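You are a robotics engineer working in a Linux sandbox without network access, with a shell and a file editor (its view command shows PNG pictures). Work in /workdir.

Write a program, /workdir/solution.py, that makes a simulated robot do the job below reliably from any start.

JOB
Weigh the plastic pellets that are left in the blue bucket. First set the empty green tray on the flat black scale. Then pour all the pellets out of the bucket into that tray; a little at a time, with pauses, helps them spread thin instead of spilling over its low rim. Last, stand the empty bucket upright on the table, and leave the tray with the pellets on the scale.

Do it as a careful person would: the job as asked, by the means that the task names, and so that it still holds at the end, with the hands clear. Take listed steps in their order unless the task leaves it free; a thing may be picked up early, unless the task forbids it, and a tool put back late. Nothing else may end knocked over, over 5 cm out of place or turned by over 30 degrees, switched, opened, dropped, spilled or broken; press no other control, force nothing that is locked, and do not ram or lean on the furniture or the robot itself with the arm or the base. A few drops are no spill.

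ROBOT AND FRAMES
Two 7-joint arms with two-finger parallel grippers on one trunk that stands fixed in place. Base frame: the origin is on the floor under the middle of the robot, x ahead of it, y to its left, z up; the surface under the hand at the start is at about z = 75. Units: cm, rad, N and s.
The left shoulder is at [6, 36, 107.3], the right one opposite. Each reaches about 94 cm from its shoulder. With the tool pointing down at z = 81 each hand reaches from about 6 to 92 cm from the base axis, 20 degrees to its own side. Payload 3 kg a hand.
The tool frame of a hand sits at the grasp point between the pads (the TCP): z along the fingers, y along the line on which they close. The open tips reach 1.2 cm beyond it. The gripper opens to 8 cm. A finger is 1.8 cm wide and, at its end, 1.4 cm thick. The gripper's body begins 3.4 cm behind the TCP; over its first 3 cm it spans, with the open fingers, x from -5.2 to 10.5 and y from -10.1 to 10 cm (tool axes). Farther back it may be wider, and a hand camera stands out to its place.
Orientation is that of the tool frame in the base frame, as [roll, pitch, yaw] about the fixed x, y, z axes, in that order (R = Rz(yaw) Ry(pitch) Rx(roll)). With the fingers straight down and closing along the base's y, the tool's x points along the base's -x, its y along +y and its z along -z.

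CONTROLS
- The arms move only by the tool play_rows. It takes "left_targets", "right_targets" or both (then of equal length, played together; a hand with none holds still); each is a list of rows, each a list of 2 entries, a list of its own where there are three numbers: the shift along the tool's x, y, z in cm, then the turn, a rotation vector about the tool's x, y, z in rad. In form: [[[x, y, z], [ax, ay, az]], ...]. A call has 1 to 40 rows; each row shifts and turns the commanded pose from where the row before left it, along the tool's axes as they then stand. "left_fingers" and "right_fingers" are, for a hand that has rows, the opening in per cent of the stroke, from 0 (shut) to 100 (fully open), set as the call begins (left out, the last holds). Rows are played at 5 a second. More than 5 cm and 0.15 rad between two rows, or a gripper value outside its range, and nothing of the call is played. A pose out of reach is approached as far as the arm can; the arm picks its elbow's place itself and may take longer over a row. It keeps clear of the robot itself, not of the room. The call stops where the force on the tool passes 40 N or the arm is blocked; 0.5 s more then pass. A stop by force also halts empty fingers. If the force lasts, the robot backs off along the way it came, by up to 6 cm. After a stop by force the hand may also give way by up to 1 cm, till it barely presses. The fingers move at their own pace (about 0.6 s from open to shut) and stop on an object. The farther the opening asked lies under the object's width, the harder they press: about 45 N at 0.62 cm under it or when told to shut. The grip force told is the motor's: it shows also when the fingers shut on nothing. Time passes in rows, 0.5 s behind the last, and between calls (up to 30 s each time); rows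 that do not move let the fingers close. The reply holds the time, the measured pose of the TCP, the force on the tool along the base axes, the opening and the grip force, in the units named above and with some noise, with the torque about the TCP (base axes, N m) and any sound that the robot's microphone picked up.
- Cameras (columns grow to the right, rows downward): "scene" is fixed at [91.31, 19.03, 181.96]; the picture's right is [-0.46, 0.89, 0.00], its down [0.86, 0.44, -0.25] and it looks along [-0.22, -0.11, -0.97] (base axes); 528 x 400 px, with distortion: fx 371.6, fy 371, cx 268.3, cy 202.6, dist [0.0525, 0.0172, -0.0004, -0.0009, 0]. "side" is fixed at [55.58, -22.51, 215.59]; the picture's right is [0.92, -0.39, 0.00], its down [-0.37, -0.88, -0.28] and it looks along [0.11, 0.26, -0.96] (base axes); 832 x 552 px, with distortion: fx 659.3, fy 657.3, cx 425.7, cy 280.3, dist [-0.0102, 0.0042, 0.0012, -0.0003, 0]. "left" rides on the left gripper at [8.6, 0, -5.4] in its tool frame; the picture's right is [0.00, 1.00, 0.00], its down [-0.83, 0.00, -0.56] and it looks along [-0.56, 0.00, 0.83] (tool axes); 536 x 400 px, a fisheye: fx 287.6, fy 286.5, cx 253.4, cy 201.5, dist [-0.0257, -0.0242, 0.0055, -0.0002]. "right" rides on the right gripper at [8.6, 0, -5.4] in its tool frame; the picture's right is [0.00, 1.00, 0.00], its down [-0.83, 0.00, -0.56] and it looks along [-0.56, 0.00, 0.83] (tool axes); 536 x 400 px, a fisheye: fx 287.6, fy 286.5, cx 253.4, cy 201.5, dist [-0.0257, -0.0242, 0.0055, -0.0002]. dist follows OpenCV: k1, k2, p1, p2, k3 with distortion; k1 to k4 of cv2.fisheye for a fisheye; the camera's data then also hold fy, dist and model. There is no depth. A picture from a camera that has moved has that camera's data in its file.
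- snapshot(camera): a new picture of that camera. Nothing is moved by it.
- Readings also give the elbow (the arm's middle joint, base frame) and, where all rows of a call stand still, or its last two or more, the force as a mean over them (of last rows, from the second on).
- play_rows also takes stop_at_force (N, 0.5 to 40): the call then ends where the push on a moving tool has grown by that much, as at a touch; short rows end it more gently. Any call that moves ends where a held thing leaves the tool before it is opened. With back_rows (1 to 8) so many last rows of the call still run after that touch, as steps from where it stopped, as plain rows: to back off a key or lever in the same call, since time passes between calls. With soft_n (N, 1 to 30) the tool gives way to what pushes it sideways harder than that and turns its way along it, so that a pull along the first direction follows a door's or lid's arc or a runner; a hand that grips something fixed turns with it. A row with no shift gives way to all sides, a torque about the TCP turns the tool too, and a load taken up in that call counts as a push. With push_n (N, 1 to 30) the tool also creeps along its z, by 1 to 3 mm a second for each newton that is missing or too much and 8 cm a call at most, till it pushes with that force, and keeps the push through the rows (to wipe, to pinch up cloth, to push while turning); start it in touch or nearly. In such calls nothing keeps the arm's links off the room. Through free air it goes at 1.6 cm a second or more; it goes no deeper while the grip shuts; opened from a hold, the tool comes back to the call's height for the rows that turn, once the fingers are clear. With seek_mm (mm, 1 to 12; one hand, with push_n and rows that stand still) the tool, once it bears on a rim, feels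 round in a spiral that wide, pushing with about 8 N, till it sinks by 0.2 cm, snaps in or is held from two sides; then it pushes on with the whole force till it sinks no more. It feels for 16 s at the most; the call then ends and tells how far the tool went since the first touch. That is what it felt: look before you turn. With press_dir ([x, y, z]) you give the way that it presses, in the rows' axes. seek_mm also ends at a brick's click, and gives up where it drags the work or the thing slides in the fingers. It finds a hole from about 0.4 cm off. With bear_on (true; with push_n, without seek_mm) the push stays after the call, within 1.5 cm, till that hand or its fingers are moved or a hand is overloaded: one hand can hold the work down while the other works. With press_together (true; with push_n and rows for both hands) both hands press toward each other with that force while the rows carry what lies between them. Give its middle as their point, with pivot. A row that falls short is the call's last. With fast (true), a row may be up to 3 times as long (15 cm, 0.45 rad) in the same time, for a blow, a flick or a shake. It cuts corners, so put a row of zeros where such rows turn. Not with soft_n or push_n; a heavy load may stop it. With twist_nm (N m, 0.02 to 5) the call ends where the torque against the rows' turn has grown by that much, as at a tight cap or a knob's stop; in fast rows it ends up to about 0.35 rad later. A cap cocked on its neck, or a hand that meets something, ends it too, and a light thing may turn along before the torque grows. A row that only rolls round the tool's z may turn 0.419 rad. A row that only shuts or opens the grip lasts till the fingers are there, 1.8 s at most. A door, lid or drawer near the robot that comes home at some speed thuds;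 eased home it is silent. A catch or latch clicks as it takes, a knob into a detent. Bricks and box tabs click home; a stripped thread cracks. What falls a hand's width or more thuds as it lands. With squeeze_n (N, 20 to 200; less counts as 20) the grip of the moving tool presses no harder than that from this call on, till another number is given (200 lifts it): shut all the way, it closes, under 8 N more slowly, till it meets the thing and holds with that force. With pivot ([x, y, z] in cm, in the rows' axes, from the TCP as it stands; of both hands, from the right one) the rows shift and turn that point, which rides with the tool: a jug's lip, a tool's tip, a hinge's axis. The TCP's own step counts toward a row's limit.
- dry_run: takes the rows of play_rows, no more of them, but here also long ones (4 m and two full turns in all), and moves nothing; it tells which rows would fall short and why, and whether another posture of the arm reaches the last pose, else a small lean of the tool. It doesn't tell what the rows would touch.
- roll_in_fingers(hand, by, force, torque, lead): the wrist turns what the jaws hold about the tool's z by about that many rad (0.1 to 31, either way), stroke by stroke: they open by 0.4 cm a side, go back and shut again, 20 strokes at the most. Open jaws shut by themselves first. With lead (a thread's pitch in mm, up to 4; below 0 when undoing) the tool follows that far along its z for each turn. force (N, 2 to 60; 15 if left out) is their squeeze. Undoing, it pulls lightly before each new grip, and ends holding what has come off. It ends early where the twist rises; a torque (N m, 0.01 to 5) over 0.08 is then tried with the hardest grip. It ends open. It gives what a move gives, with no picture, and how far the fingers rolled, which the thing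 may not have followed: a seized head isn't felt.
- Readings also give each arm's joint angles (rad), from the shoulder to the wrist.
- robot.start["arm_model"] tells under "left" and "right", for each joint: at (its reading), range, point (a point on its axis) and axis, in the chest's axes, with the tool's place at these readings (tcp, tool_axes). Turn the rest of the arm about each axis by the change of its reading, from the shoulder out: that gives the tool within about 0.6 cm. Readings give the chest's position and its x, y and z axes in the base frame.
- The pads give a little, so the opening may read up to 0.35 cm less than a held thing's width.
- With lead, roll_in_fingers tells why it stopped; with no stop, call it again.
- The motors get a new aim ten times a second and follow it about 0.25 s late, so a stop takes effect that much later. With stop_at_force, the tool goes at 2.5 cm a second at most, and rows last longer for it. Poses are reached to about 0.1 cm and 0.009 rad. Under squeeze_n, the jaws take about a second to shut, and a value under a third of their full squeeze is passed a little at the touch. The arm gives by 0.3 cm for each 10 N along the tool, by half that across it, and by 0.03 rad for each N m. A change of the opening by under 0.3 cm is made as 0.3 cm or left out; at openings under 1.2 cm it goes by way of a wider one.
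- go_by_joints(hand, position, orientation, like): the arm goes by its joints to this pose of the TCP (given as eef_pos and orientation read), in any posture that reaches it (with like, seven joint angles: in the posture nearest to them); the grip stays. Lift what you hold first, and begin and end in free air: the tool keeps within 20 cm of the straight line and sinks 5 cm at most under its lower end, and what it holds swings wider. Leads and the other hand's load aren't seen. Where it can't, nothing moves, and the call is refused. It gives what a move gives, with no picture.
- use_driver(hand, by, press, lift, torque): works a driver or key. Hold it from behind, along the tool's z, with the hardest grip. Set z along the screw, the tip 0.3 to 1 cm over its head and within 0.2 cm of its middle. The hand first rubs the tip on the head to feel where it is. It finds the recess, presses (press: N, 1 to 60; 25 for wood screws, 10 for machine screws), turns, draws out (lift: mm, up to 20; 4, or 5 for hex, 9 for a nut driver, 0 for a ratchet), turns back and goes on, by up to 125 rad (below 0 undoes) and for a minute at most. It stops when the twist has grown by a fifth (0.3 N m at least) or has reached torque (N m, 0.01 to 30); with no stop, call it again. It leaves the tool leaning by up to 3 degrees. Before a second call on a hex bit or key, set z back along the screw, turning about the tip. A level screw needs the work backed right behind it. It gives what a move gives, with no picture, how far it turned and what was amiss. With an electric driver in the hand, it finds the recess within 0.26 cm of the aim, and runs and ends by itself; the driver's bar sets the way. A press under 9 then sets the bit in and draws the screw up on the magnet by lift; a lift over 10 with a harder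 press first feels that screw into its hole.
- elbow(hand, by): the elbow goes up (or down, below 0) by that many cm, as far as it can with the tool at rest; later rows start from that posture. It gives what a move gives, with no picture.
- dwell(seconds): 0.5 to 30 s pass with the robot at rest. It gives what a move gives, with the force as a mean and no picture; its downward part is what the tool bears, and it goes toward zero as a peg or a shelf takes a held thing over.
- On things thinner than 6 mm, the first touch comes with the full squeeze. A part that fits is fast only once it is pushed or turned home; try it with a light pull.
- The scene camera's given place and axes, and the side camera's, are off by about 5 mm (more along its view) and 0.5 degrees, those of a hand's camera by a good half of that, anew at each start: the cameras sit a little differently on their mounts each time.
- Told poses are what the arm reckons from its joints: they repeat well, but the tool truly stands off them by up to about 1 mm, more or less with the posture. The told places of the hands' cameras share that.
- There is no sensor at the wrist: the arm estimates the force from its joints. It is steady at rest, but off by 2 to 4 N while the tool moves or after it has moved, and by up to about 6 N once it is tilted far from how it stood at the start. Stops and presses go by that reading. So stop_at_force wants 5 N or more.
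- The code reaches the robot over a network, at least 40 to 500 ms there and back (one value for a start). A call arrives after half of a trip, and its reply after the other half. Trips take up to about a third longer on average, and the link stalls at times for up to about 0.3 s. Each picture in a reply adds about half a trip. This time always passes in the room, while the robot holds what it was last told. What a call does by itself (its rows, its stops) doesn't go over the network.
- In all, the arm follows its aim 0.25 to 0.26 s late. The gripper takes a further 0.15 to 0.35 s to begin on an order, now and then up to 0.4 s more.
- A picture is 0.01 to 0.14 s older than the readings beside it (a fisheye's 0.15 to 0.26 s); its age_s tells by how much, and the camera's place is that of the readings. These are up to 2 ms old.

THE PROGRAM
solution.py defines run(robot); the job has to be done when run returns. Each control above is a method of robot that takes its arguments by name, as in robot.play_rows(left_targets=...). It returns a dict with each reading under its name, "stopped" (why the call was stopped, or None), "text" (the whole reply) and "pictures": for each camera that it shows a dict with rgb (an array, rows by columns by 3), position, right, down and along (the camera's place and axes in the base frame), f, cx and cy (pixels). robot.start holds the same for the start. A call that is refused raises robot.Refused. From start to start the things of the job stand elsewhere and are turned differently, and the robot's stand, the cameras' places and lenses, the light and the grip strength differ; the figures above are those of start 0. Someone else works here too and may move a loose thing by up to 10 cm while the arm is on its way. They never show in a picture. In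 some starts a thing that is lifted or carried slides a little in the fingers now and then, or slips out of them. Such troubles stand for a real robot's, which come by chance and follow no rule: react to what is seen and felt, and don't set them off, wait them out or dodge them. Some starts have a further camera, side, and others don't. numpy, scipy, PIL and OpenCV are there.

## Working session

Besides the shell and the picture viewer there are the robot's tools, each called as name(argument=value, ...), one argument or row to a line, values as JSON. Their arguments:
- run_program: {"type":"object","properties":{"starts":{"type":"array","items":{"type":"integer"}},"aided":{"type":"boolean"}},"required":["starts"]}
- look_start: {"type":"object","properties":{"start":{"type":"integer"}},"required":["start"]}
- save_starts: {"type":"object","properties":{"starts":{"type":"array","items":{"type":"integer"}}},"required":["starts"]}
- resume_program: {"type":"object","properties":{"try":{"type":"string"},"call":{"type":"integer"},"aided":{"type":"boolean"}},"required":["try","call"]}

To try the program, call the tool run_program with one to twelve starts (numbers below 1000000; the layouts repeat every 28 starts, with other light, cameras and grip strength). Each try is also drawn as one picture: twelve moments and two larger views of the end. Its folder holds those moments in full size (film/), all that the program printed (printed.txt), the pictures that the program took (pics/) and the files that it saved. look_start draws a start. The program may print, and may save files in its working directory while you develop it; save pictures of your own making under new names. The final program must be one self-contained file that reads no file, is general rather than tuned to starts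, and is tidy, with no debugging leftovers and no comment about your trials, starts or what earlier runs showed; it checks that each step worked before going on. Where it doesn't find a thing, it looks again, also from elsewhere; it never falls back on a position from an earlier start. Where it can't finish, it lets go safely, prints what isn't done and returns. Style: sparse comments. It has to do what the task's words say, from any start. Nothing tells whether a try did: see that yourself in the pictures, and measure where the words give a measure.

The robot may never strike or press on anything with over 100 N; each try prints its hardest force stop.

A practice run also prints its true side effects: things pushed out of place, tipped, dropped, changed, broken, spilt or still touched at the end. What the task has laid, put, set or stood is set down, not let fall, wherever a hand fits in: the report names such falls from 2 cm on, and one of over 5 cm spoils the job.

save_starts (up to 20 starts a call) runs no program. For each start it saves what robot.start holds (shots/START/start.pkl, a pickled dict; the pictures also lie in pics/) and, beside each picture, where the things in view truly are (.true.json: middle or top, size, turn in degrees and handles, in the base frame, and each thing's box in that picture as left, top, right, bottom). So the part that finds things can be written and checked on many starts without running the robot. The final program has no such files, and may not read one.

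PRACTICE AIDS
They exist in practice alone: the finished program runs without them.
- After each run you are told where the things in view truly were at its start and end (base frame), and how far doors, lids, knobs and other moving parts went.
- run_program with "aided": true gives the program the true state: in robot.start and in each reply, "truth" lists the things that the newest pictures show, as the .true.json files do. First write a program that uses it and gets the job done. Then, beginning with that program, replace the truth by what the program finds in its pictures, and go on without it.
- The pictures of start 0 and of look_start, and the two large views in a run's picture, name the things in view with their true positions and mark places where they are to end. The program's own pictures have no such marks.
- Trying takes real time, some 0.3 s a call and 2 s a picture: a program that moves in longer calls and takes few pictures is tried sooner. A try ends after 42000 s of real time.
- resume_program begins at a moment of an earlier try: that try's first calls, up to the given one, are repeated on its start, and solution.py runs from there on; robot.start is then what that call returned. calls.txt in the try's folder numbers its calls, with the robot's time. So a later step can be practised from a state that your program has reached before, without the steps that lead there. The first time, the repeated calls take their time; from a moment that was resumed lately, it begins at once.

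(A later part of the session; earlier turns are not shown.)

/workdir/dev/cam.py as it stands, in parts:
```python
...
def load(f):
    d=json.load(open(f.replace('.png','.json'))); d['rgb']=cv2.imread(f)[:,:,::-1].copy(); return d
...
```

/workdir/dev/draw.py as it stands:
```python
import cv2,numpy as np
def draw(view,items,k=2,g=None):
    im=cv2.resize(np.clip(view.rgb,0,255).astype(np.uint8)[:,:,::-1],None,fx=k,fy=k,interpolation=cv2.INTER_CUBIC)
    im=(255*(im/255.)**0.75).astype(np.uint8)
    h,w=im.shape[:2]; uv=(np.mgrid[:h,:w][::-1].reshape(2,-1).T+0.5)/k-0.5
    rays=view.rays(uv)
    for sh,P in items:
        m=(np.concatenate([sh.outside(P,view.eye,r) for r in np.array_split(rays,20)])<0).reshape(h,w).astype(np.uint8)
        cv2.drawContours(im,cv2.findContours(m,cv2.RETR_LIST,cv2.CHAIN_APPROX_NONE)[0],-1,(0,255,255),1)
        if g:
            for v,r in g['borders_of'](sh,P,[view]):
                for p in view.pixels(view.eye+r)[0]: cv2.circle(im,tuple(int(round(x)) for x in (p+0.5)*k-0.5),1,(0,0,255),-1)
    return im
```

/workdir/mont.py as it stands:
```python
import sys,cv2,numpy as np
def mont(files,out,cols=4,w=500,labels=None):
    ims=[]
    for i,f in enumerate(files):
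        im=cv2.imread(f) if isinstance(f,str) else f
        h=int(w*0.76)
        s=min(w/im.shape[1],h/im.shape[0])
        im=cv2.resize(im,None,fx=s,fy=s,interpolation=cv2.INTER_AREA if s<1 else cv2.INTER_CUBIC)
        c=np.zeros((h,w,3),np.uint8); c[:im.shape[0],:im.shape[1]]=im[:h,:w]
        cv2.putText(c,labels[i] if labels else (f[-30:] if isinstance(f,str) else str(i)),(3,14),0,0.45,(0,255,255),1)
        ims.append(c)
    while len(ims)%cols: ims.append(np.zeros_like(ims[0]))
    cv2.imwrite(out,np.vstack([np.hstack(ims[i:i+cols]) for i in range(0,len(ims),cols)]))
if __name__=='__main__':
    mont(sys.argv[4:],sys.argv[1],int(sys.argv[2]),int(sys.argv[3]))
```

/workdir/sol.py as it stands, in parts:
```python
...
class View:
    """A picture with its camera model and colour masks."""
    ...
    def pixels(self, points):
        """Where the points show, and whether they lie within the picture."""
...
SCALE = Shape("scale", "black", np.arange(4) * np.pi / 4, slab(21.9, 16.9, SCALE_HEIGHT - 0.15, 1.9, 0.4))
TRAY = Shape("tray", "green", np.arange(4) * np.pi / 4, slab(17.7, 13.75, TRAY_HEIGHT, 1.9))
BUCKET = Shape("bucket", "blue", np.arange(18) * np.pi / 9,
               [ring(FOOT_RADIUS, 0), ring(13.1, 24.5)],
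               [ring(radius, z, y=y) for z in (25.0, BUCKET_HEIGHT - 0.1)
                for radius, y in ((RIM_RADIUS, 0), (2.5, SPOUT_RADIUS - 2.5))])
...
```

run_program(
  starts=[22,13,2,3,4,5,6,8],
  aided=true,
)

```text
start 22: the program ran to its end; ended at 235 s after 222 calls; force stops 0; side effects: none; picture: runs/011_start22/film.png
truly, at the start (base frame, cm): finished parts tray middle [53.0, -23.0, 77.0], turned 0.0 degrees; pellet scale middle [72.8, 10.3, 75.9], turned 88.0 degrees; bucket middle [39.1, 24.6, 88.2], turned -84.0 degrees; aisle row first table top top [124.0, 7.0, 75.0], turned 0.0 degrees; bucket handle middle [25.9, 23.3, 98.8], turned to 93.0 degrees (shut 93.0, open -93.0)
truly, at the end (base frame, cm): finished parts tray middle [71.1, 10.2, 78.8], turned -2.0 degrees; pellet scale middle [72.8, 10.3, 75.9], turned 88.0 degrees; bucket middle [46.0, 28.6, 88.2], turned 0.0 degrees; aisle row first table top top [124.0, 7.0, 75.0], turned 0.0 degrees; bucket handle middle [46.1, 15.3, 98.8], turned to 93.0 degrees (shut 93.0, open -93.0); pellet scale tare button middle [81.6, 15.5, 76.9], slid to -0.0 (shut 0.0, open 0.2)
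truly, parts that move: bucket handle turns from 93 (shut) to -93 (open) degrees: 93 at the start, 77.2 to 93 on the way, 93 at the end; pellet scale tare button slides from 0 (shut) to 2 (open) mm: -0 at the start, -0 to -0 on the way, -0 at the end
Done.

start 13: the program ran to its end; ended at 426 s after 330 calls; force stops 0; side effects: none; picture: runs/011_start13/film.png
truly, at the start (base frame, cm): finished parts tray middle [68.0, -28.0, 77.0], turned 0.0 degrees; pellet scale middle [70.0, -2.0, 75.9], turned 90.0 degrees; bucket middle [57.6, 25.4, 88.2], turned 174.0 degrees; aisle row first table top top [139.0, 2.0, 75.0], turned 0.0 degrees; bucket handle middle [59.1, 38.6, 98.8], turned to 93.0 degrees (shut 93.0, open -93.0)
truly, at the end (base frame, cm): finished parts tray middle [68.5, -1.9, 78.8], turned 0.0 degrees; pellet scale middle [70.0, -2.0, 75.9], turned 90.0 degrees; bucket middle [58.1, 24.0, 88.2], turned -1.0 degrees; aisle row first table top top [139.0, 2.0, 75.0], turned 0.0 degrees; bucket handle middle [57.8, 10.7, 98.8], turned to 93.0 degrees (shut 93.0, open -93.0); pellet scale tare button middle [78.6, 3.5, 76.9], slid to -0.0 (shut 0.0, open 0.2)
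truly, parts that move: bucket handle turns from 93 (shut) to -93 (open) degrees: 93 at the start, 87.3 to 93 on the way, 93 at the end; pellet scale tare button slides from 0 (shut) to 2 (open) mm: -0 at the start, -0 to -0 on the way, -0 at the end
Starting over: the bucket is no longer where it was
Starting over: the bucket is no longer where it was
Starting over: the bucket is no longer where it was
Starting over: the bucket is no longer where it was
Starting over: the bucket is no longer where it was
Starting over: the bucket is no longer where it was
Starting over: the bucket is no longer where it was
Done.

start 2: the program ran to its end; ended at 317 s after 239 calls; force stops 0; side effects: none; picture: runs/011_start2/film.png
truly, at the start (base frame, cm): finished parts tray middle [73.0, -28.0, 77.0], turned 0.0 degrees; pellet scale middle [65.7, 3.0, 75.9], turned 73.0 degrees; bucket middle [75.0, 30.0, 88.2], turned 0.0 degrees; aisle row first table top top [144.0, 2.0, 75.0], turned 0.0 degrees; bucket handle middle [75.0, 16.7, 98.8], turned to 93.0 degrees (shut 93.0, open -93.0); pellet scale tare button middle [75.5, 5.8, 76.9], slid to -0.0 (shut 0.0, open 0.2)
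truly, at the end (base frame, cm): finished parts tray middle [64.0, 3.5, 78.8], turned -16.0 degrees; pellet scale middle [65.7, 3.0, 75.9], turned 73.0 degrees; bucket middle [73.8, 23.4, 88.2], turned -3.0 degrees; aisle row first table top top [144.0, 2.0, 75.0], turned 0.0 degrees; bucket handle middle [73.0, 10.2, 98.8], turned to 93.0 degrees (shut 93.0, open -93.0); pellet scale tare button middle [75.5, 5.8, 76.9], slid to -0.0 (shut 0.0, open 0.2)
truly, parts that move: bucket handle turns from 93 (shut) to -93 (open) degrees: 93 at the start, 83.3 to 93 on the way, 93 at the end; pellet scale tare button slides from 0 (shut) to 2 (open) mm: -0 at the start, -0 to -0 on the way, -0 at the end
  !![16] stopped in row 4 (right hand): the held thing left the tool; the commanded pose is now the measured one
Starting over: the tray slipped out of the fingers
Starting over: the tray is no longer where it was
Done.

start 3: the program ran to its end; ended at 397 s after 319 calls; force stops 0; side effects: none; picture: runs/011_start3/film.png
truly, at the start (base frame, cm): finished parts tray middle [68.0, -33.0, 77.0], turned 0.0 degrees; pellet scale middle [70.0, -7.0, 75.9], turned 90.0 degrees; bucket middle [58.7, 20.0, 88.2], turned -85.0 degrees; aisle row first table top top [139.0, -3.0, 75.0], turned 0.0 degrees; bucket handle middle [45.5, 18.9, 98.8], turned to 93.0 degrees (shut 93.0, open -93.0)
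truly, at the end (base frame, cm): finished parts tray middle [71.2, 45.8, 77.0], turned -55.0 degrees; pellet scale middle [70.1, -7.0, 75.9], turned 90.0 degrees; bucket middle [50.9, 43.5, 90.2], turned 30.0 degrees; aisle row first table top top [139.0, -3.0, 75.0], turned 0.0 degrees; bucket handle middle [55.8, 30.7, 100.2], turned to 93.0 degrees (shut 93.0, open -93.0)
truly, parts that move: bucket handle turns from 93 (shut) to -93 (open) degrees: 93 at the start, -31.4 to 93 on the way, 93 at the end; pellet scale tare button slides from 0 (shut) to 2 (open) mm: -0 at the start, -0 to -0 on the way, -0 at the end
  !![162] the left wrist leant on something, up to 18 N
  !![162] stopped in row 3 (left hand): the arm was blocked; the commanded pose is now the measured one
Starting over: the bucket was stopped on its way
  !![163] the left wrist leant on something, up to 16 N
  !![163] heard: thud
  !![164] the left wrist leant on something, up to 8 N
  !![165] the left wrist leant on something, up to 8 N
Starting over: the bucket was not found
Starting over: the bucket was not found
Starting over: the right hand found no way to its goal
Starting over: the right hand found no way to its goal
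Starting over: the right hand found no way to its goal
Starting over: the right hand found no way to its goal
Starting over: the right hand found no way to its goal
Starting over: the right hand found no way to its goal
Starting over: the right hand found no way to its goal
Not done: tray on the scale; all pellets in the tray; bucket upright on the table

start 4: the program ran to its end; ended at 246 s after 196 calls; force stops 0; side effects: none; picture: runs/011_start4/film.png
truly, at the start (base frame, cm): finished parts tray middle [73.0, -28.0, 77.0], turned 0.0 degrees; pellet scale middle [62.0, 1.3, 75.9], turned -1.0 degrees; bucket middle [75.0, 30.0, 88.2], turned 0.0 degrees; aisle row first table top top [144.0, 2.0, 75.0], turned 0.0 degrees; bucket handle middle [75.0, 16.7, 98.8], turned to 93.0 degrees (shut 93.0, open -93.0); pellet scale tare button middle [67.4, -7.4, 76.9], slid to -0.0 (shut 0.0, open 0.2)
truly, at the end (base frame, cm): finished parts tray middle [62.5, 3.2, 78.8], turned 89.0 degrees; pellet scale middle [62.0, 1.3, 75.9], turned -1.0 degrees; bucket middle [74.4, 27.2, 88.2], turned 4.0 degrees; aisle row first table top top [144.0, 2.0, 75.0], turned 0.0 degrees; bucket handle middle [75.2, 14.0, 98.8], turned to 93.0 degrees (shut 93.0, open -93.0); pellet scale tare button middle [67.4, -7.4, 76.9], slid to -0.0 (shut 0.0, open 0.2)
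truly, parts that move: bucket handle turns from 93 (shut) to -93 (open) degrees: 93 at the start, 89.6 to 93 on the way, 93 at the end; pellet scale tare button slides from 0 (shut) to 2 (open) mm: -0 at the start, -0 to -0 on the way, -0 at the end
Done.

start 5: the program ran to its end; ended at 196 s after 196 calls; force stops 0; side effects: none; picture: runs/011_start5/film.png
truly, at the start (base frame, cm): finished parts tray middle [63.0, -28.0, 77.0], turned 0.0 degrees; pellet scale middle [80.8, 2.7, 75.9], turned -115.0 degrees; bucket middle [65.0, 30.0, 88.2], turned 0.0 degrees; aisle row first table top top [134.0, 2.0, 75.0], turned 0.0 degrees; bucket handle middle [65.0, 16.7, 98.8], turned to 93.0 degrees (shut 93.0, open -93.0); pellet scale tare button middle [70.7, 1.3, 76.9], slid to -0.0 (shut 0.0, open 0.2)
truly, at the end (base frame, cm): finished parts tray middle [82.5, 1.9, 78.8], turned -24.0 degrees; pellet scale middle [80.8, 2.7, 75.9], turned -115.0 degrees; bucket middle [65.0, 28.8, 88.2], turned 2.0 degrees; aisle row first table top top [134.0, 2.0, 75.0], turned 0.0 degrees; bucket handle middle [65.5, 15.5, 98.8], turned to 93.0 degrees (shut 93.0, open -93.0); pellet scale tare button middle [70.7, 1.3, 76.9], slid to -0.0 (shut 0.0, open 0.2)
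truly, parts that move: bucket handle turns from 93 (shut) to -93 (open) degrees: 93 at the start, 91.8 to 93 on the way, 93 at the end; pellet scale tare button slides from 0 (shut) to 2 (open) mm: -0 at the start, -0 to -0 on the way, -0 at the end
Done.

start 6: the program ran to its end; ended at 448 s after 361 calls; force stops 0; side effects: none; picture: runs/011_start6/film.png
truly, at the start (base frame, cm): finished parts tray middle [68.0, -28.0, 77.0], turned 0.0 degrees; pellet scale middle [52.4, 1.1, 75.9], turned -55.0 degrees; bucket middle [70.0, 30.0, 88.2], turned 0.0 degrees; aisle row first table top top [139.0, 2.0, 75.0], turned 0.0 degrees; bucket handle middle [70.0, 16.7, 98.8], turned to 93.0 degrees (shut 93.0, open -93.0); pellet scale tare button middle [48.5, -8.3, 76.9], slid to -0.0 (shut 0.0, open 0.2)
truly, at the end (base frame, cm): finished parts tray middle [54.3, 2.4, 78.8], turned 35.0 degrees; pellet scale middle [52.4, 1.1, 75.9], turned -55.0 degrees; bucket middle [71.9, 21.6, 88.2], turned 0.0 degrees; aisle row first table top top [139.0, 2.0, 75.0], turned 0.0 degrees; bucket handle middle [71.9, 8.3, 98.8], turned to 93.0 degrees (shut 93.0, open -93.0); pellet scale tare button middle [48.5, -8.3, 76.9], slid to -0.0 (shut 0.0, open 0.2)
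truly, parts that move: bucket handle turns from 93 (shut) to -93 (open) degrees: 93 at the start, 73.9 to 93 on the way, 93 at the end; pellet scale tare button slides from 0 (shut) to 2 (open) mm: -0 at the start, -0 to -0 on the way, -0 at the end
Starting over: the tray is no longer where it was
Starting over: the tray is no longer where it was
Starting over: the tray is no longer where it was
Starting over: the tray is no longer where it was
Starting over: the tray is no longer where it was
Starting over: the tray is no longer where it was
Starting over: the tray is no longer where it was
  !![188] stopped in row 9 (left hand): the held thing left the tool; the commanded pose is now the measured one
Starting over: the bucket slipped out of the fingers
Done.

start 8: the program ran to its end; ended at 203 s after 215 calls; force stops 0; side effects: none; picture: runs/011_start8/film.png
truly, at the start (base frame, cm): finished parts tray middle [68.0, -23.0, 77.0], turned 0.0 degrees; pellet scale middle [59.3, 7.6, 75.9], turned -86.0 degrees; bucket middle [70.0, 35.0, 88.2], turned 0.0 degrees; aisle row first table top top [139.0, 7.0, 75.0], turned 0.0 degrees; bucket handle middle [70.0, 21.7, 98.8], turned to 93.0 degrees (shut 93.0, open -93.0); pellet scale tare button middle [51.1, 1.5, 76.9], slid to -0.0 (shut 0.0, open 0.2)
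truly, at the end (base frame, cm): finished parts tray middle [61.7, 7.8, 78.8], turned 4.0 degrees; pellet scale middle [59.3, 7.6, 75.9], turned -86.0 degrees; bucket middle [70.0, 34.4, 88.2], turned 0.0 degrees; aisle row first table top top [139.0, 7.0, 75.0], turned 0.0 degrees; bucket handle middle [70.0, 21.2, 98.8], turned to 93.0 degrees (shut 93.0, open -93.0); pellet scale tare button middle [51.1, 1.5, 76.9], slid to -0.0 (shut 0.0, open 0.2)
truly, parts that move: bucket handle turns from 93 (shut) to -93 (open) degrees: 93 at the start, 85.6 to 93 on the way, 93 at the end; pellet scale tare button slides from 0 (shut) to 2 (open) mm: -0 at the start, -0 to -0 on the way, -0 at the end
Starting over: the tray is no longer where it was
Done.
```

```bash
cd /workdir; grep -v "update: tray" runs/011_start3/notes.txt | sed -n '11,50p' | cut -c1-190
```

```text
[36 50s] update: bucket [57.8 20.3 88.2] yaw -86 tilt 0.0 ERR [-0.9  0.3  0. ] -1 tilt 0 cov 1.0
[36 50s] plan_pour: (array([57.8, 20.3]), False, 0, 0)
[40 60s] confirm: bucket [58.9 20.2 88.2] yaw -86 tilt 0.0 ERR [0.2 0.2 0. ] -1 tilt 0 cov 0.54
[43 67s] confirm: bucket [59.2 20.3 88.2] yaw -86 tilt 0.0 ERR [0.5 0.3 0. ] -1 tilt 0 cov 0.21
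[45 70s] take: bucket [58.9 20.2 88.2] yaw -86 tilt 0.0 ERR [0.  0.2 0. ] -1 tilt 0 w 2.74 g 23.1 bail [-0.3  0.8 -0.1]
[50 73s] see_grip: bucket [57.4 19.8 89.5] yaw -85 tilt 7.5 ERR [0. 0. 0.] -0 tilt 7 cov 0.92 w 2.8 grip [ -0.1 -14.   23.5] [-7.  1.  0.] bail [-0.2  0.8 -0.1]
[59 87s] see_grip: bucket [61.5  2.  99.8] yaw 1 tilt 31.3 ERR [-0.3  0.2  0.3] -0 tilt 32 cov 0.88 w 2.76 grip [  0.  -14.   23.7] [-10.   3.   0.] bail [-0.3  0.9 -0.3]
[64 93s] see_grip: bucket [65.1 -7.8 99.5] yaw 0 tilt 47.7 ERR [-0.2 -0.6 -0.2] 0 tilt 47 cov 0.79 w 2.6 grip [ -0.1 -13.9  24.8] [-0.  3.  1.] bail [-0.2  0.9 -0.6]
[69 99s] see_grip: bucket [ 68.7 -16.6  97.7] yaw 0 tilt 79.4 ERR [ 0.1 -0.6  0. ] 0 tilt 80 cov 0.88 w 2.72 grip [ -0.3 -13.9  25. ] [6. 4. 1.] bail [-0.2  0.8 -0.8]
[74 106s] see_grip: bucket [ 68.6 -18.2  97.5] yaw -1 tilt 86.8 ERR [ 0.2 -0.5  0.2] 0 tilt 86 cov 0.96 w 2.94 grip [ -0.5 -14.   24.8] [12.  3.  1.] bail [-0.2  0.6 -1. ]
[79 111s] see_grip: bucket [ 68.6 -19.5  97.1] yaw 1 tilt 90.2 ERR [ 0.4  0.1 -0.3] 1 tilt 92 cov 0.96 w 3.12 grip [ -0.5 -13.9  25.1] [20.  4.  1.] bail [-0.2  0.5 -1.2]
[84 119s] see_grip: bucket [ 68.4 -20.8  97.8] yaw -1 tilt 97.0 ERR [ 0.3 -0.  -0.1] 0 tilt 98 cov 1.0 w 3.28 grip [ -0.5 -13.9  25. ] [23.  3.  1.] bail [-0.2  0.4 -1.3]
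[89 125s] see_grip: bucket [ 68.4 -20.9  98.6] yaw -0 tilt 100.3 ERR [ 0.2 -0.2 -0. ] 1 tilt 101 cov 1.0 w 3.36 grip [ -0.5 -13.9  25.2] [24.  3.  1.] bail [-0.1  0.3 -1.3]
[94 130s] see_grip: bucket [ 68.3 -20.4  98.8] yaw -1 tilt 102.3 ERR [ 0.1 -0.1  0. ] 0 tilt 103 cov 1.0 w 3.38 grip [ -0.5 -13.8  25. ] [25.  3.  1.] bail [-0.2  0.2 -1.4]
[99 135s] see_grip: bucket [ 68.5 -20.   99.1] yaw -0 tilt 103.9 ERR [ 0.1 -0.   0. ] -0 tilt 104 cov 1.0 w 3.42 grip [ -0.5 -13.8  25. ] [26.  3.  1.] bail [-0.2  0.3 -1.4]
[104 139s] see_grip: bucket [ 68.5 -19.7  99.4] yaw -0 tilt 105.6 ERR [ 0.1 -0.1  0. ] -0 tilt 106 cov 1.0 w 3.44 grip [ -0.6 -13.8  25. ] [27.  3.  1.] bail [-0.2  0.3 -1.4]
[109 144s] see_grip: bucket [ 68.4 -19.2  99.6] yaw -0 tilt 107.0 ERR [0.1 0.  0.1] -0 tilt 107 cov 1.0 w 3.48 grip [ -0.6 -13.8  25. ] [27.  2.  1.] bail [-0.2  0.2 -1.5]
[114 149s] see_grip: bucket [ 68.5 -18.7  99.8] yaw -0 tilt 108.3 ERR [0.1 0.  0.1] -0 tilt 108 cov 1.0 w 3.5 grip [ -0.6 -13.8  25. ] [28.  2.  1.] bail [-0.2  0.2 -1.4]
[119 153s] see_grip: bucket [ 68.4 -18.4 100. ] yaw 0 tilt 109.6 ERR [ 0.  -0.2  0.1] 0 tilt 110 cov 1.0 w 3.52 grip [ -0.5 -13.8  25.2] [28.  3.  1.] bail [-0.2  0.1 -1.4]
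[124 158s] see_grip: bucket [ 68.4 -18.4 101.6] yaw -0 tilt 116.2 ERR [-0.  -0.2  0.3] -0 tilt 116 cov 1.0 w 3.34 grip [ -0.5 -13.7  25.2] [25.  3.  1.] bail [-0.2  0.3 -1.4]
[129 163s] see_grip: bucket [ 68.4 -17.6 100.8] yaw -0 tilt 114.3 ERR [ 0.  -0.3  0.3] -0 tilt 114 cov 1.0 w 3.32 grip [ -0.5 -13.7  25.2] [24.  3.  1.] bail [-0.2  0.3 -1.4]
[134 167s] see_grip: bucket [ 68.4 -16.9 100.7] yaw -0 tilt 115.0 ERR [-0.1 -0.2  0.3] -0 tilt 115 cov 1.0 w 3.32 grip [ -0.4 -13.7  25.2] [24.  3.  1.] bail [-0.2  0.3 -1.4]
[139 171s] see_grip: bucket [ 68.4 -16.4 100.8] yaw -0 tilt 116.3 ERR [-0.1 -0.2  0.3] -0 tilt 116 cov 1.0 w 3.32 grip [ -0.4 -13.7  25.2] [24.  3.  1.] bail [-0.2  0.3 -1.4]
[144 176s] see_grip: bucket [ 68.5 -15.8 100.8] yaw -0 tilt 117.8 ERR [-0.1 -0.2  0.2] -0 tilt 118 cov 1.0 w 3.34 grip [ -0.4 -13.7  25.1] [25.  3.  1.] bail [-0.2  0.3 -1.4]
[149 181s] see_grip: bucket [ 68.4 -11.7 101.7] yaw -0 tilt 126.1 ERR [-0.2 -0.1  0.4] -0 tilt 125 cov 1.0 w 3.4 grip [ -0.4 -13.8  25.1] [26.  2.  1.] bail [-0.2  0.3 -1.5]
[154 186s] see_grip: bucket [ 68.5  -7.2 101.7] yaw -0 tilt 135.8 ERR [-0.2 -0.2  0.3] -1 tilt 135 cov 1.0 w 3.44 grip [ -0.4 -13.8  25.2] [27.  2.  2.] bail [-0.3  0.2 -1.5]
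[161 196s] see_grip: bucket [ 68.1  -5.7 109.4] yaw -1 tilt 160.7 ERR [-0.2 -0.4  0.1] -1 tilt 161 cov 1.0 w 1.06 grip [ -0.4 -13.7  25.2] [3. 2. 1.] bail [-0.2  0.3 -1.5]
##   !![162] the left wrist leant on something, up to 18 N
##   !![162] stopped in row 3 (left hand): the arm was blocked; the commanded pose is now the measured one
## Starting over: the bucket was stopped on its way
##   !![163] the left wrist leant on something, up to 16 N
##   !![163] heard: thud
##   !![164] the left wrist leant on something, up to 8 N
##   !![165] the left wrist leant on something, up to 8 N
[191 231s] update: bucket unseen cov 0.0
[198 241s] update: bucket unseen cov 0.0
## Starting over: the bucket was not found
[198 241s] update: bucket unseen cov 0.0
[205 249s] update: bucket unseen cov 0.0
[212 257s] update: bucket unseen cov 0.0
```

View /workdir/runs/011_start3/film.png

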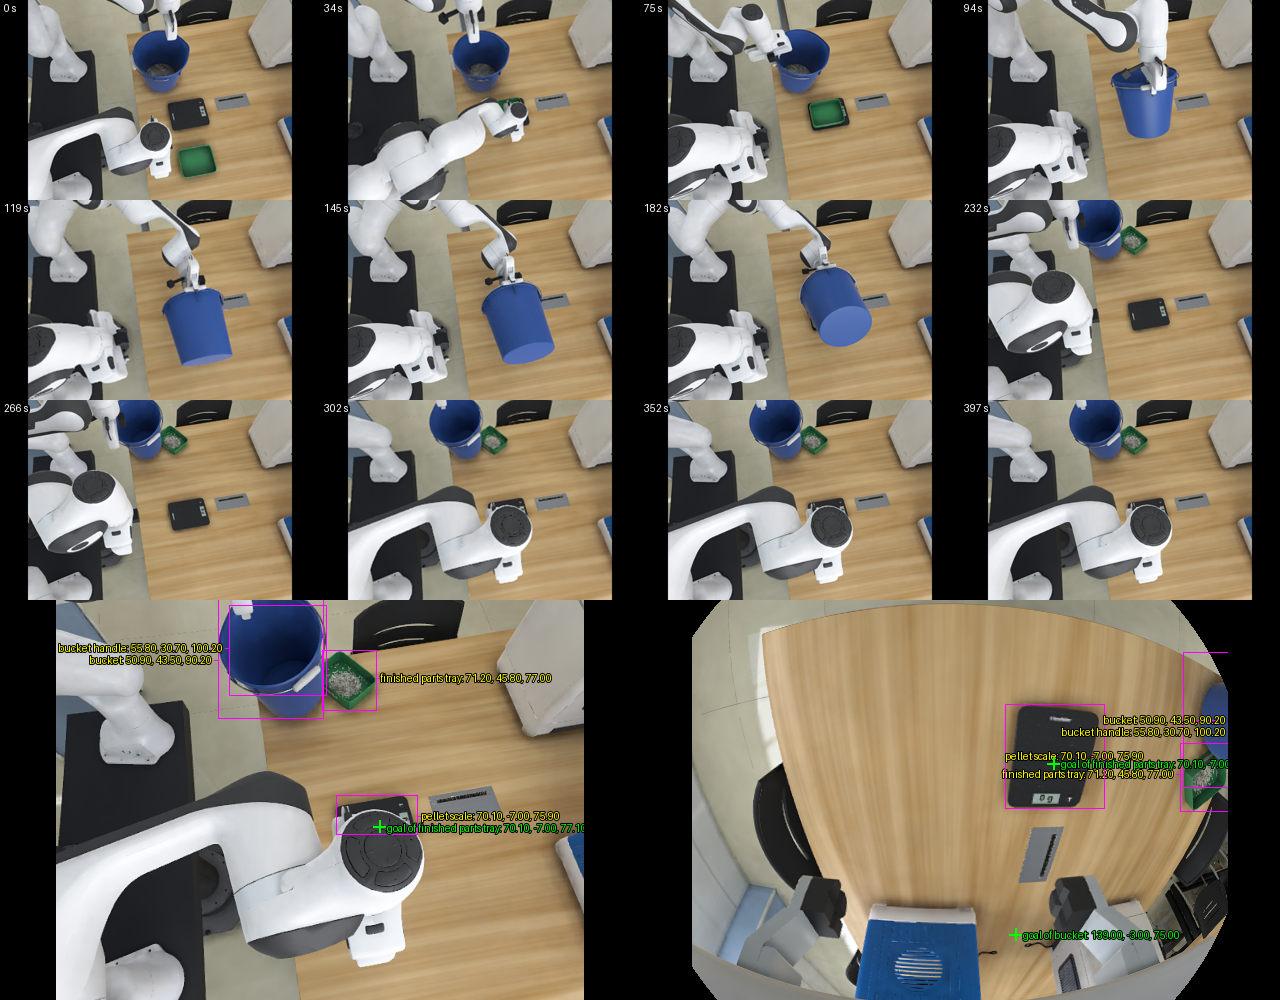

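```bash
cd /workdir && cat > gr.sh <<'E'
#!/bin/bash
# compact grip history
grep -E "take: bucket|see_grip: bucket|^##" $1/notes.txt | sed -E 's/see_grip: bucket \[[^]]*\] yaw -?[0-9]+ tilt [0-9.]+ ERR//; s/take: bucket.*tilt [0-9]+ w/TAKE w/; s/ cov [0-9.]+//; s/  +/ /g; s/^\[[0-9]+ /[/'
E
chmod +x gr.sh; for s in 22 2 6; do echo == $s; ./gr.sh runs/011_start$s | grep -v "tilt 1[01][0-9] \|no longer" ; done; for s in 13 4 8; do echo == $s;  ./gr.sh runs/011_start$s | grep -v "no longer"| sed -n '1p;2p;4p;13p;23p;28p'; done
```

```text
== 22
[66s] TAKE w 0.39 g 45.0 bail [-11.4 -19.5 2.3]
[69s] [ 0.2 0.1 -0.3] -0 tilt 0 w 0.4 grip [11.4 6.4 23.8] [14. -0. 60.] bail [-11.4 -19.4 2.5]
[76s] [ 0.4 0.8 -0.7] 0 tilt 1 w 0.4 grip [11.1 6.4 23.7] [18. -1. 60.] bail [-11.3 -19.4 2.6]
[106s] TAKE w 2.73 g 45.5 bail [ 0. 0.8 -0.1]
[109s] [0.5 0.7 0.6] -0 tilt 1 w 2.74 grip [ -0.4 -14. 23.9] [ 3. 1. -0.] bail [-0. 0.8 -0.1]
[117s] [0.9 0.4 0.2] 0 tilt 32 w 2.74 grip [ -0.6 -14. 23.6] [ 1. 1. -1.] bail [-0. 0.8 -0.1]
[122s] [0.7 0. 0.2] -0 tilt 58 w 2.73 grip [ -0.5 -14. 23.5] [ 0. 1. -1.] bail [-0. 0.8 -0.1]
[127s] [ 0.6 -0.1 0.2] 0 tilt 85 w 2.73 grip [ -0.4 -14. 23.5] [-0. 1. -0.] bail [-0. 0.9 -0.2]
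[130s] [ 0.5 -0.2 0.2] 0 tilt 92 w 2.73 grip [ -0.4 -14. 23.7] [ 1. 1. -0.] bail [ 0. 0.8 -0.3]
[134s] [ 0.4 -0.1 0.2] -0 tilt 98 w 2.73 grip [ -0.4 -13.9 23.7] [ 1. 0. -0.] bail [-0. 0.8 -0.2]
[183s] [0.6 0.1 0. ] 0 tilt 125 w 2.69 grip [ -0.4 -14. 24.5] [ 4. 1. -0.] bail [-0. 0.9 -0.2]
[187s] [0.6 0. 0.2] 1 tilt 137 w 2.7 grip [ -0.4 -14. 24.7] [ 4. 1. -0.] bail [-0. 0.9 -0.2]
[195s] [0.5 0.2 0. ] 1 tilt 133 w 2.63 grip [ -0.4 -14. 25.5] [ 8. 1. -0.] bail [-0.1 0.9 -0.3]
[204s] [ 0.4 -0.2 0.2] -0 tilt 69 w 2.51 grip [ -0.4 -14. 25.4] [1. 0. 0.] bail [0. 0.9 0.1]
[209s] [0.9 0.3 0.3] 0 tilt 34 w 2.49 grip [ -0.7 -14. 25.2] [-3. 1. -0.] bail [0. 0.9 0.2]
[213s] [1. 1.1 0.7] -1 tilt 16 w 0.76 grip [ -0.8 -14.1 25.7] [-16. 0. -1.] bail [ 0. 1.2 -0.9]
[218s] [0.8 0.4 0.3] -1 tilt 3 w 0.78 grip [ -0.9 -14.1 25.9] [-20. -1. -1.] bail [-0. 1.3 -0.8]
## Done.
== 2
## !![16] stopped in row 4 (right hand): the held thing left the tool; the commanded pose is now the measured one
## Starting over: the tray slipped out of the fingers
[135s] TAKE w 2.75 g 24.9 bail [ 0.5 0.8 -0.2]
[138s] [-0.2 -0.3 -0.4] 1 tilt 6 w 2.8 grip [ 0.3 -14.1 23.6] [-8. -2. 0.] bail [ 0.6 0.8 -0.1]
[149s] [-0.3 -0.2 -0.3] -0 tilt 29 w 2.8 grip [ 0.5 -14.1 23.9] [-9. -2. 1.] bail [0.6 0.8 0. ]
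[155s] [-0.4 -0.1 -0.2] 1 tilt 48 w 2.73 grip [ 0.6 -14.1 24.1] [ 1. -1. 1.] bail [ 0.6 0.8 -0.3]
[162s] [ 0.3 -0.8 -0.2] 2 tilt 83 w 2.77 grip [ 0.4 -14.1 24.9] [4. 1. 1.] bail [ 0.6 0.8 -0.4]
[168s] [ 0.4 -0.8 -0. ] 2 tilt 88 w 2.95 grip [ 0.2 -14.1 24.9] [9. 1. 0.] bail [ 0.6 0.7 -0.5]
[174s] [ 0.5 -0.8 0. ] 1 tilt 94 w 3.1 grip [ 0.2 -14.2 24.8] [12. 1. 0.] bail [ 0.6 0.7 -0.6]
[181s] [ 0.6 -0.8 -0.1] 1 tilt 97 w 3.17 grip [ 0.1 -14.2 25. ] [15. 0. 0.] bail [ 0.6 0.6 -0.7]
[234s] [ 0.4 -0.5 -0.3] 0 tilt 120 w 3.3 grip [ -0. -14.2 24.9] [20. -0. 1.] bail [ 0.7 0.5 -0.8]
[248s] [ 0. -0.8 0.3] -1 tilt 126 w 3.35 grip [ 0.3 -14.2 25.1] [20. 0. 1.] bail [ 0.6 0.5 -0.8]
[254s] [-0.3 -0.3 0.1] -1 tilt 136 w 3.4 grip [ 0.5 -14.3 24.5] [20. 0. 2.] bail [ 0.6 0.5 -0.8]
[264s] [-0.4 -0.1 -0.2] -1 tilt 135 w 3.4 grip [ 0.5 -14.3 24.4] [22. -0. 2.] bail [ 0.6 0.5 -0.8]
[276s] [ 0.4 -0.9 -0.4] 2 tilt 78 w 2.67 grip [ 0. -14.4 25.3] [2. 0. 1.] bail [ 0.5 0.9 -0.2]
[283s] [ 0.7 0.5 -0.9] 3 tilt 31 w 2.65 grip [ 0.1 -14.4 25.7] [3. 1. 1.] bail [ 0.6 0.9 -0.1]
[289s] [-0.1 0.4 -0.5] 2 tilt 15 w 2.85 grip [ 0.7 -14.2 25.1] [-9. 1. 2.] bail [0.6 0.8 0.3]
[294s] [-0.8 0.1 -0.5] 1 tilt 9 w 0.85 grip [ 0.4 -14.1 24.7] [-21. -4. 0.] bail [ 0.6 0.5 -1. ]
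## Done.
== 6
[245s] TAKE w 2.76 g 25.9 bail [ 0.1 0.9 -0.2]
[249s] [ 0.1 -0. -0. ] 0 tilt 7 w 2.81 grip [ 0.1 -14. 23.5] [-7. -0. 0.] bail [0.1 0.8 0. ]
## !![188] stopped in row 9 (left hand): the held thing left the tool; the commanded pose is now the measured one
## Starting over: the bucket slipped out of the fingers
[287s] TAKE w 2.74 g 25.8 bail [-0.1 0.9 -0.2]
[290s] [-0.1 -0.1 -0. ] 0 tilt 7 w 2.79 grip [ -0.1 -14. 23.5] [-7. 0. -0.] bail [-0.1 0.9 -0.1]
[300s] [-0.1 0. 0.2] 0 tilt 30 w 2.81 grip [ -0.1 -14. 23.6] [-8. 1. -0.] bail [-0.2 0.8 -0. ]
[306s] [-0. -0.2 -0.1] 1 tilt 49 w 2.73 grip [ -0. -13.9 24.2] [1. 2. 0.] bail [-0.1 0.9 -0.3]
[312s] [ 0.3 -1. -0.2] 1 tilt 84 w 2.77 grip [ -0.3 -13.9 25.4] [5. 2. 0.] bail [-0.1 0.8 -0.3]
[318s] [ 0.4 -1. -0.2] 2 tilt 89 w 2.93 grip [ -0.4 -13.9 25.4] [10. 2. 0.] bail [-0.2 0.7 -0.6]
[323s] [ 0.3 -1.1 0.2] 0 tilt 95 w 3.07 grip [ -0.3 -13.9 25.3] [13. 1. 0.] bail [-0.1 0.7 -0.7]
[329s] [ 0.3 -0.4 -0.2] 1 tilt 96 w 3.15 grip [ -0.4 -13.9 25.7] [19. 2. 0.] bail [-0.2 0.7 -0.7]
[389s] [ 0.2 -0.6 0.4] -0 tilt 125 w 3.33 grip [ -0.4 -14.1 25.7] [22. 1. 1.] bail [-0.1 0.6 -0.8]
[394s] [ 0.2 -0.3 0.2] 0 tilt 136 w 3.35 grip [ -0.4 -14.2 25.2] [23. 1. 0.] bail [-0.2 0.5 -0.9]
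[403s] [ 0.1 -0.3 0.1] 0 tilt 136 w 3.35 grip [ -0.3 -14.2 25.1] [23. 1. 0.] bail [-0.2 0.5 -0.8]
[414s] [ 0.5 -1.1 -0.1] 1 tilt 80 w 2.66 grip [ -0.5 -14.2 26. ] [5. 2. 0.] bail [-0.2 0.9 -0.2]
[420s] [ 0.6 -0.2 -0.9] 0 tilt 35 w 2.58 grip [ -0.5 -14.2 26.2] [-1. 2. -0.] bail [-0.2 0.9 0.1]
[425s] [0.2 0.8 0.2] -1 tilt 16 w 1.67 grip [ -0.4 -14.3 26.9] [-17. 1. -0.] bail [-0.2 1. -0.3]
[430s] [-0.1 0.5 -0.1] 0 tilt 0 w 1.67 grip [ -0.4 -14.2 27.3] [-18. 0. -1.] bail [-0.2 1. -0.3]
## Done.
== 13
[290s] TAKE w 2.73 g 33.5 bail [ 0.2 0.8 -0. ]
[293s] [-0. -0.2 -0. ] -0 tilt 7 w 2.79 grip [ 0.1 -14.1 23.7] [-6. 0. 0.] bail [ 0.2 0.8 -0.1]
[315s] [ 0.1 -0.8 -0.6] 0 tilt 53 w 2.67 grip [ -0. -14.1 25.1] [0. 2. 0.] bail [ 0.1 0.8 -0.4]
[350s] [ 0.5 -1. 0. ] -0 tilt 107 w 2.88 grip [ -0.4 -14.4 25.3] [8. 1. 0.] bail [ 0.1 0.8 -0.7]
[388s] [ 0.2 -0.2 0.1] -0 tilt 137 w 2.91 grip [ -0.4 -14.3 24.4] [9. 1. 1.] bail [ 0.1 0.7 -0.7]
[410s] [ 0.3 0.2 -0.4] -0 tilt 3 w 2.85 grip [ -0.4 -14.2 24.3] [-17. 0. 0.] bail [0.1 0.7 0.1]
== 4
[75s] TAKE w 2.76 g 36.5 bail [ 0.4 0.8 -0.2]
[79s] [-1.1 -1.2 -1.6] 1 tilt 1 w 2.76 grip [ -0.2 -14.2 23.8] [-7. -8. -1.] bail [ 0.4 0.9 -0.2]
[96s] [ 0.7 0.3 -0.2] 0 tilt 54 w 2.73 grip [ -0.2 -14.1 23.9] [ 2. -2. -0.] bail [ 0.4 0.8 -0.3]
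[142s] [ 1.6 -0.9 0.2] -1 tilt 110 w 2.76 grip [ -1.1 -14. 24.7] [ 3. -2. -1.] bail [ 0.4 0.8 -0.3]
[196s] [0.1 0. 0.4] -1 tilt 137 w 2.85 grip [ -0. -13.7 24.5] [ 7. -3. 0.] bail [ 0.4 0.8 -0.4]
[225s] [-0.9 -0.8 -1.4] 0 tilt 5 w 2.82 grip [ -0.1 -13.8 24.8] [-14. -8. -1.] bail [0.4 0.7 0.1]
== 8
[81s] TAKE w 2.73 g 40.0 bail [-0.3 0.9 -0.2]
[84s] [-0.2 -0.1 0.2] 0 tilt 0 w 2.73 grip [ -0. -14. 23.2] [-0. 0. 0.] bail [-0.2 0.8 -0.2]
[96s] [-0. 0.2 0.1] 0 tilt 56 w 2.73 grip [ -0.1 -13.9 23.5] [1. 1. 0.] bail [-0.3 0.8 -0.2]
[128s] [ 0.1 -0.1 0.4] 1 tilt 109 w 2.76 grip [ -0.4 -13.7 23.8] [2. 0. 0.] bail [-0.3 0.8 -0.2]
[166s] [ 0. -0. 0.5] -0 tilt 134 w 2.79 grip [ -0.4 -13.8 25.2] [8. 0. 1.] bail [-0.3 0.8 -0.3]
[187s] [-0. -0.5 0.3] 1 tilt 3 w 2.7 grip [ -0.2 -13.6 24.7] [-14. 1. 1.] bail [-0.3 0.8 0.6]
```

```bash
cd /workdir && cat > dev/rec.py <<'E'
import sys,pickle,cv2,numpy as np
sys.path.insert(0,'/workdir'); sys.path.insert(0,'/workdir/dev')
from sol import *
from mont import mont
from draw import draw
np.set_printoptions(precision=1,suppress=True,linewidth=200)
SH={s.name:s for s in (TRAY,SCALE,BUCKET)}
def recs(run,name=None,arg=None):
    with open(f'/workdir/runs/{run}/rec.pkl','rb') as f:
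        while True:
            try: r=pickle.load(f)
            except EOFError: return
            if (name is None or r['name']==name) and (arg is None or arg in r['args']): yield r
def pic(r,c): return dict(r['views'][c],rgb=cv2.imdecode(r['views'][c]['rgb'],1))
def view(r,c): return View(pic(r,c))
def crop(r,c,P,h):
    v=view(r,c); u=v.pixels(P)[0][0]
    return (255*(cv2.getRectSubPix(pic(r,c)['rgb'][:,:,::-1].copy(),(2*h,int(1.52*h)),tuple(map(float,u)))/255.)**0.7).astype(np.uint8)
E
python3 - <<'E'
import sys; sys.path.insert(0,'dev')
from rec import *
R={r['n']:r for r in recs('011_start3')}
o=[crop(R[n],'left',R[n]['hands']['left'][:3,3],120) for n in (43,50,64,114,161)]
r=[r for r in recs('011_start3','see_grip','tray')][0]
o.append(crop(r,'right',r['hands']['right'][:3,3],120))
o+=[crop(R[n],'right',R[n]['hands']['left'][:3,3],70) for n in (114,154,161)]
mont(o,'v/a.png',3,560)
E
```

```text
(no output)
```

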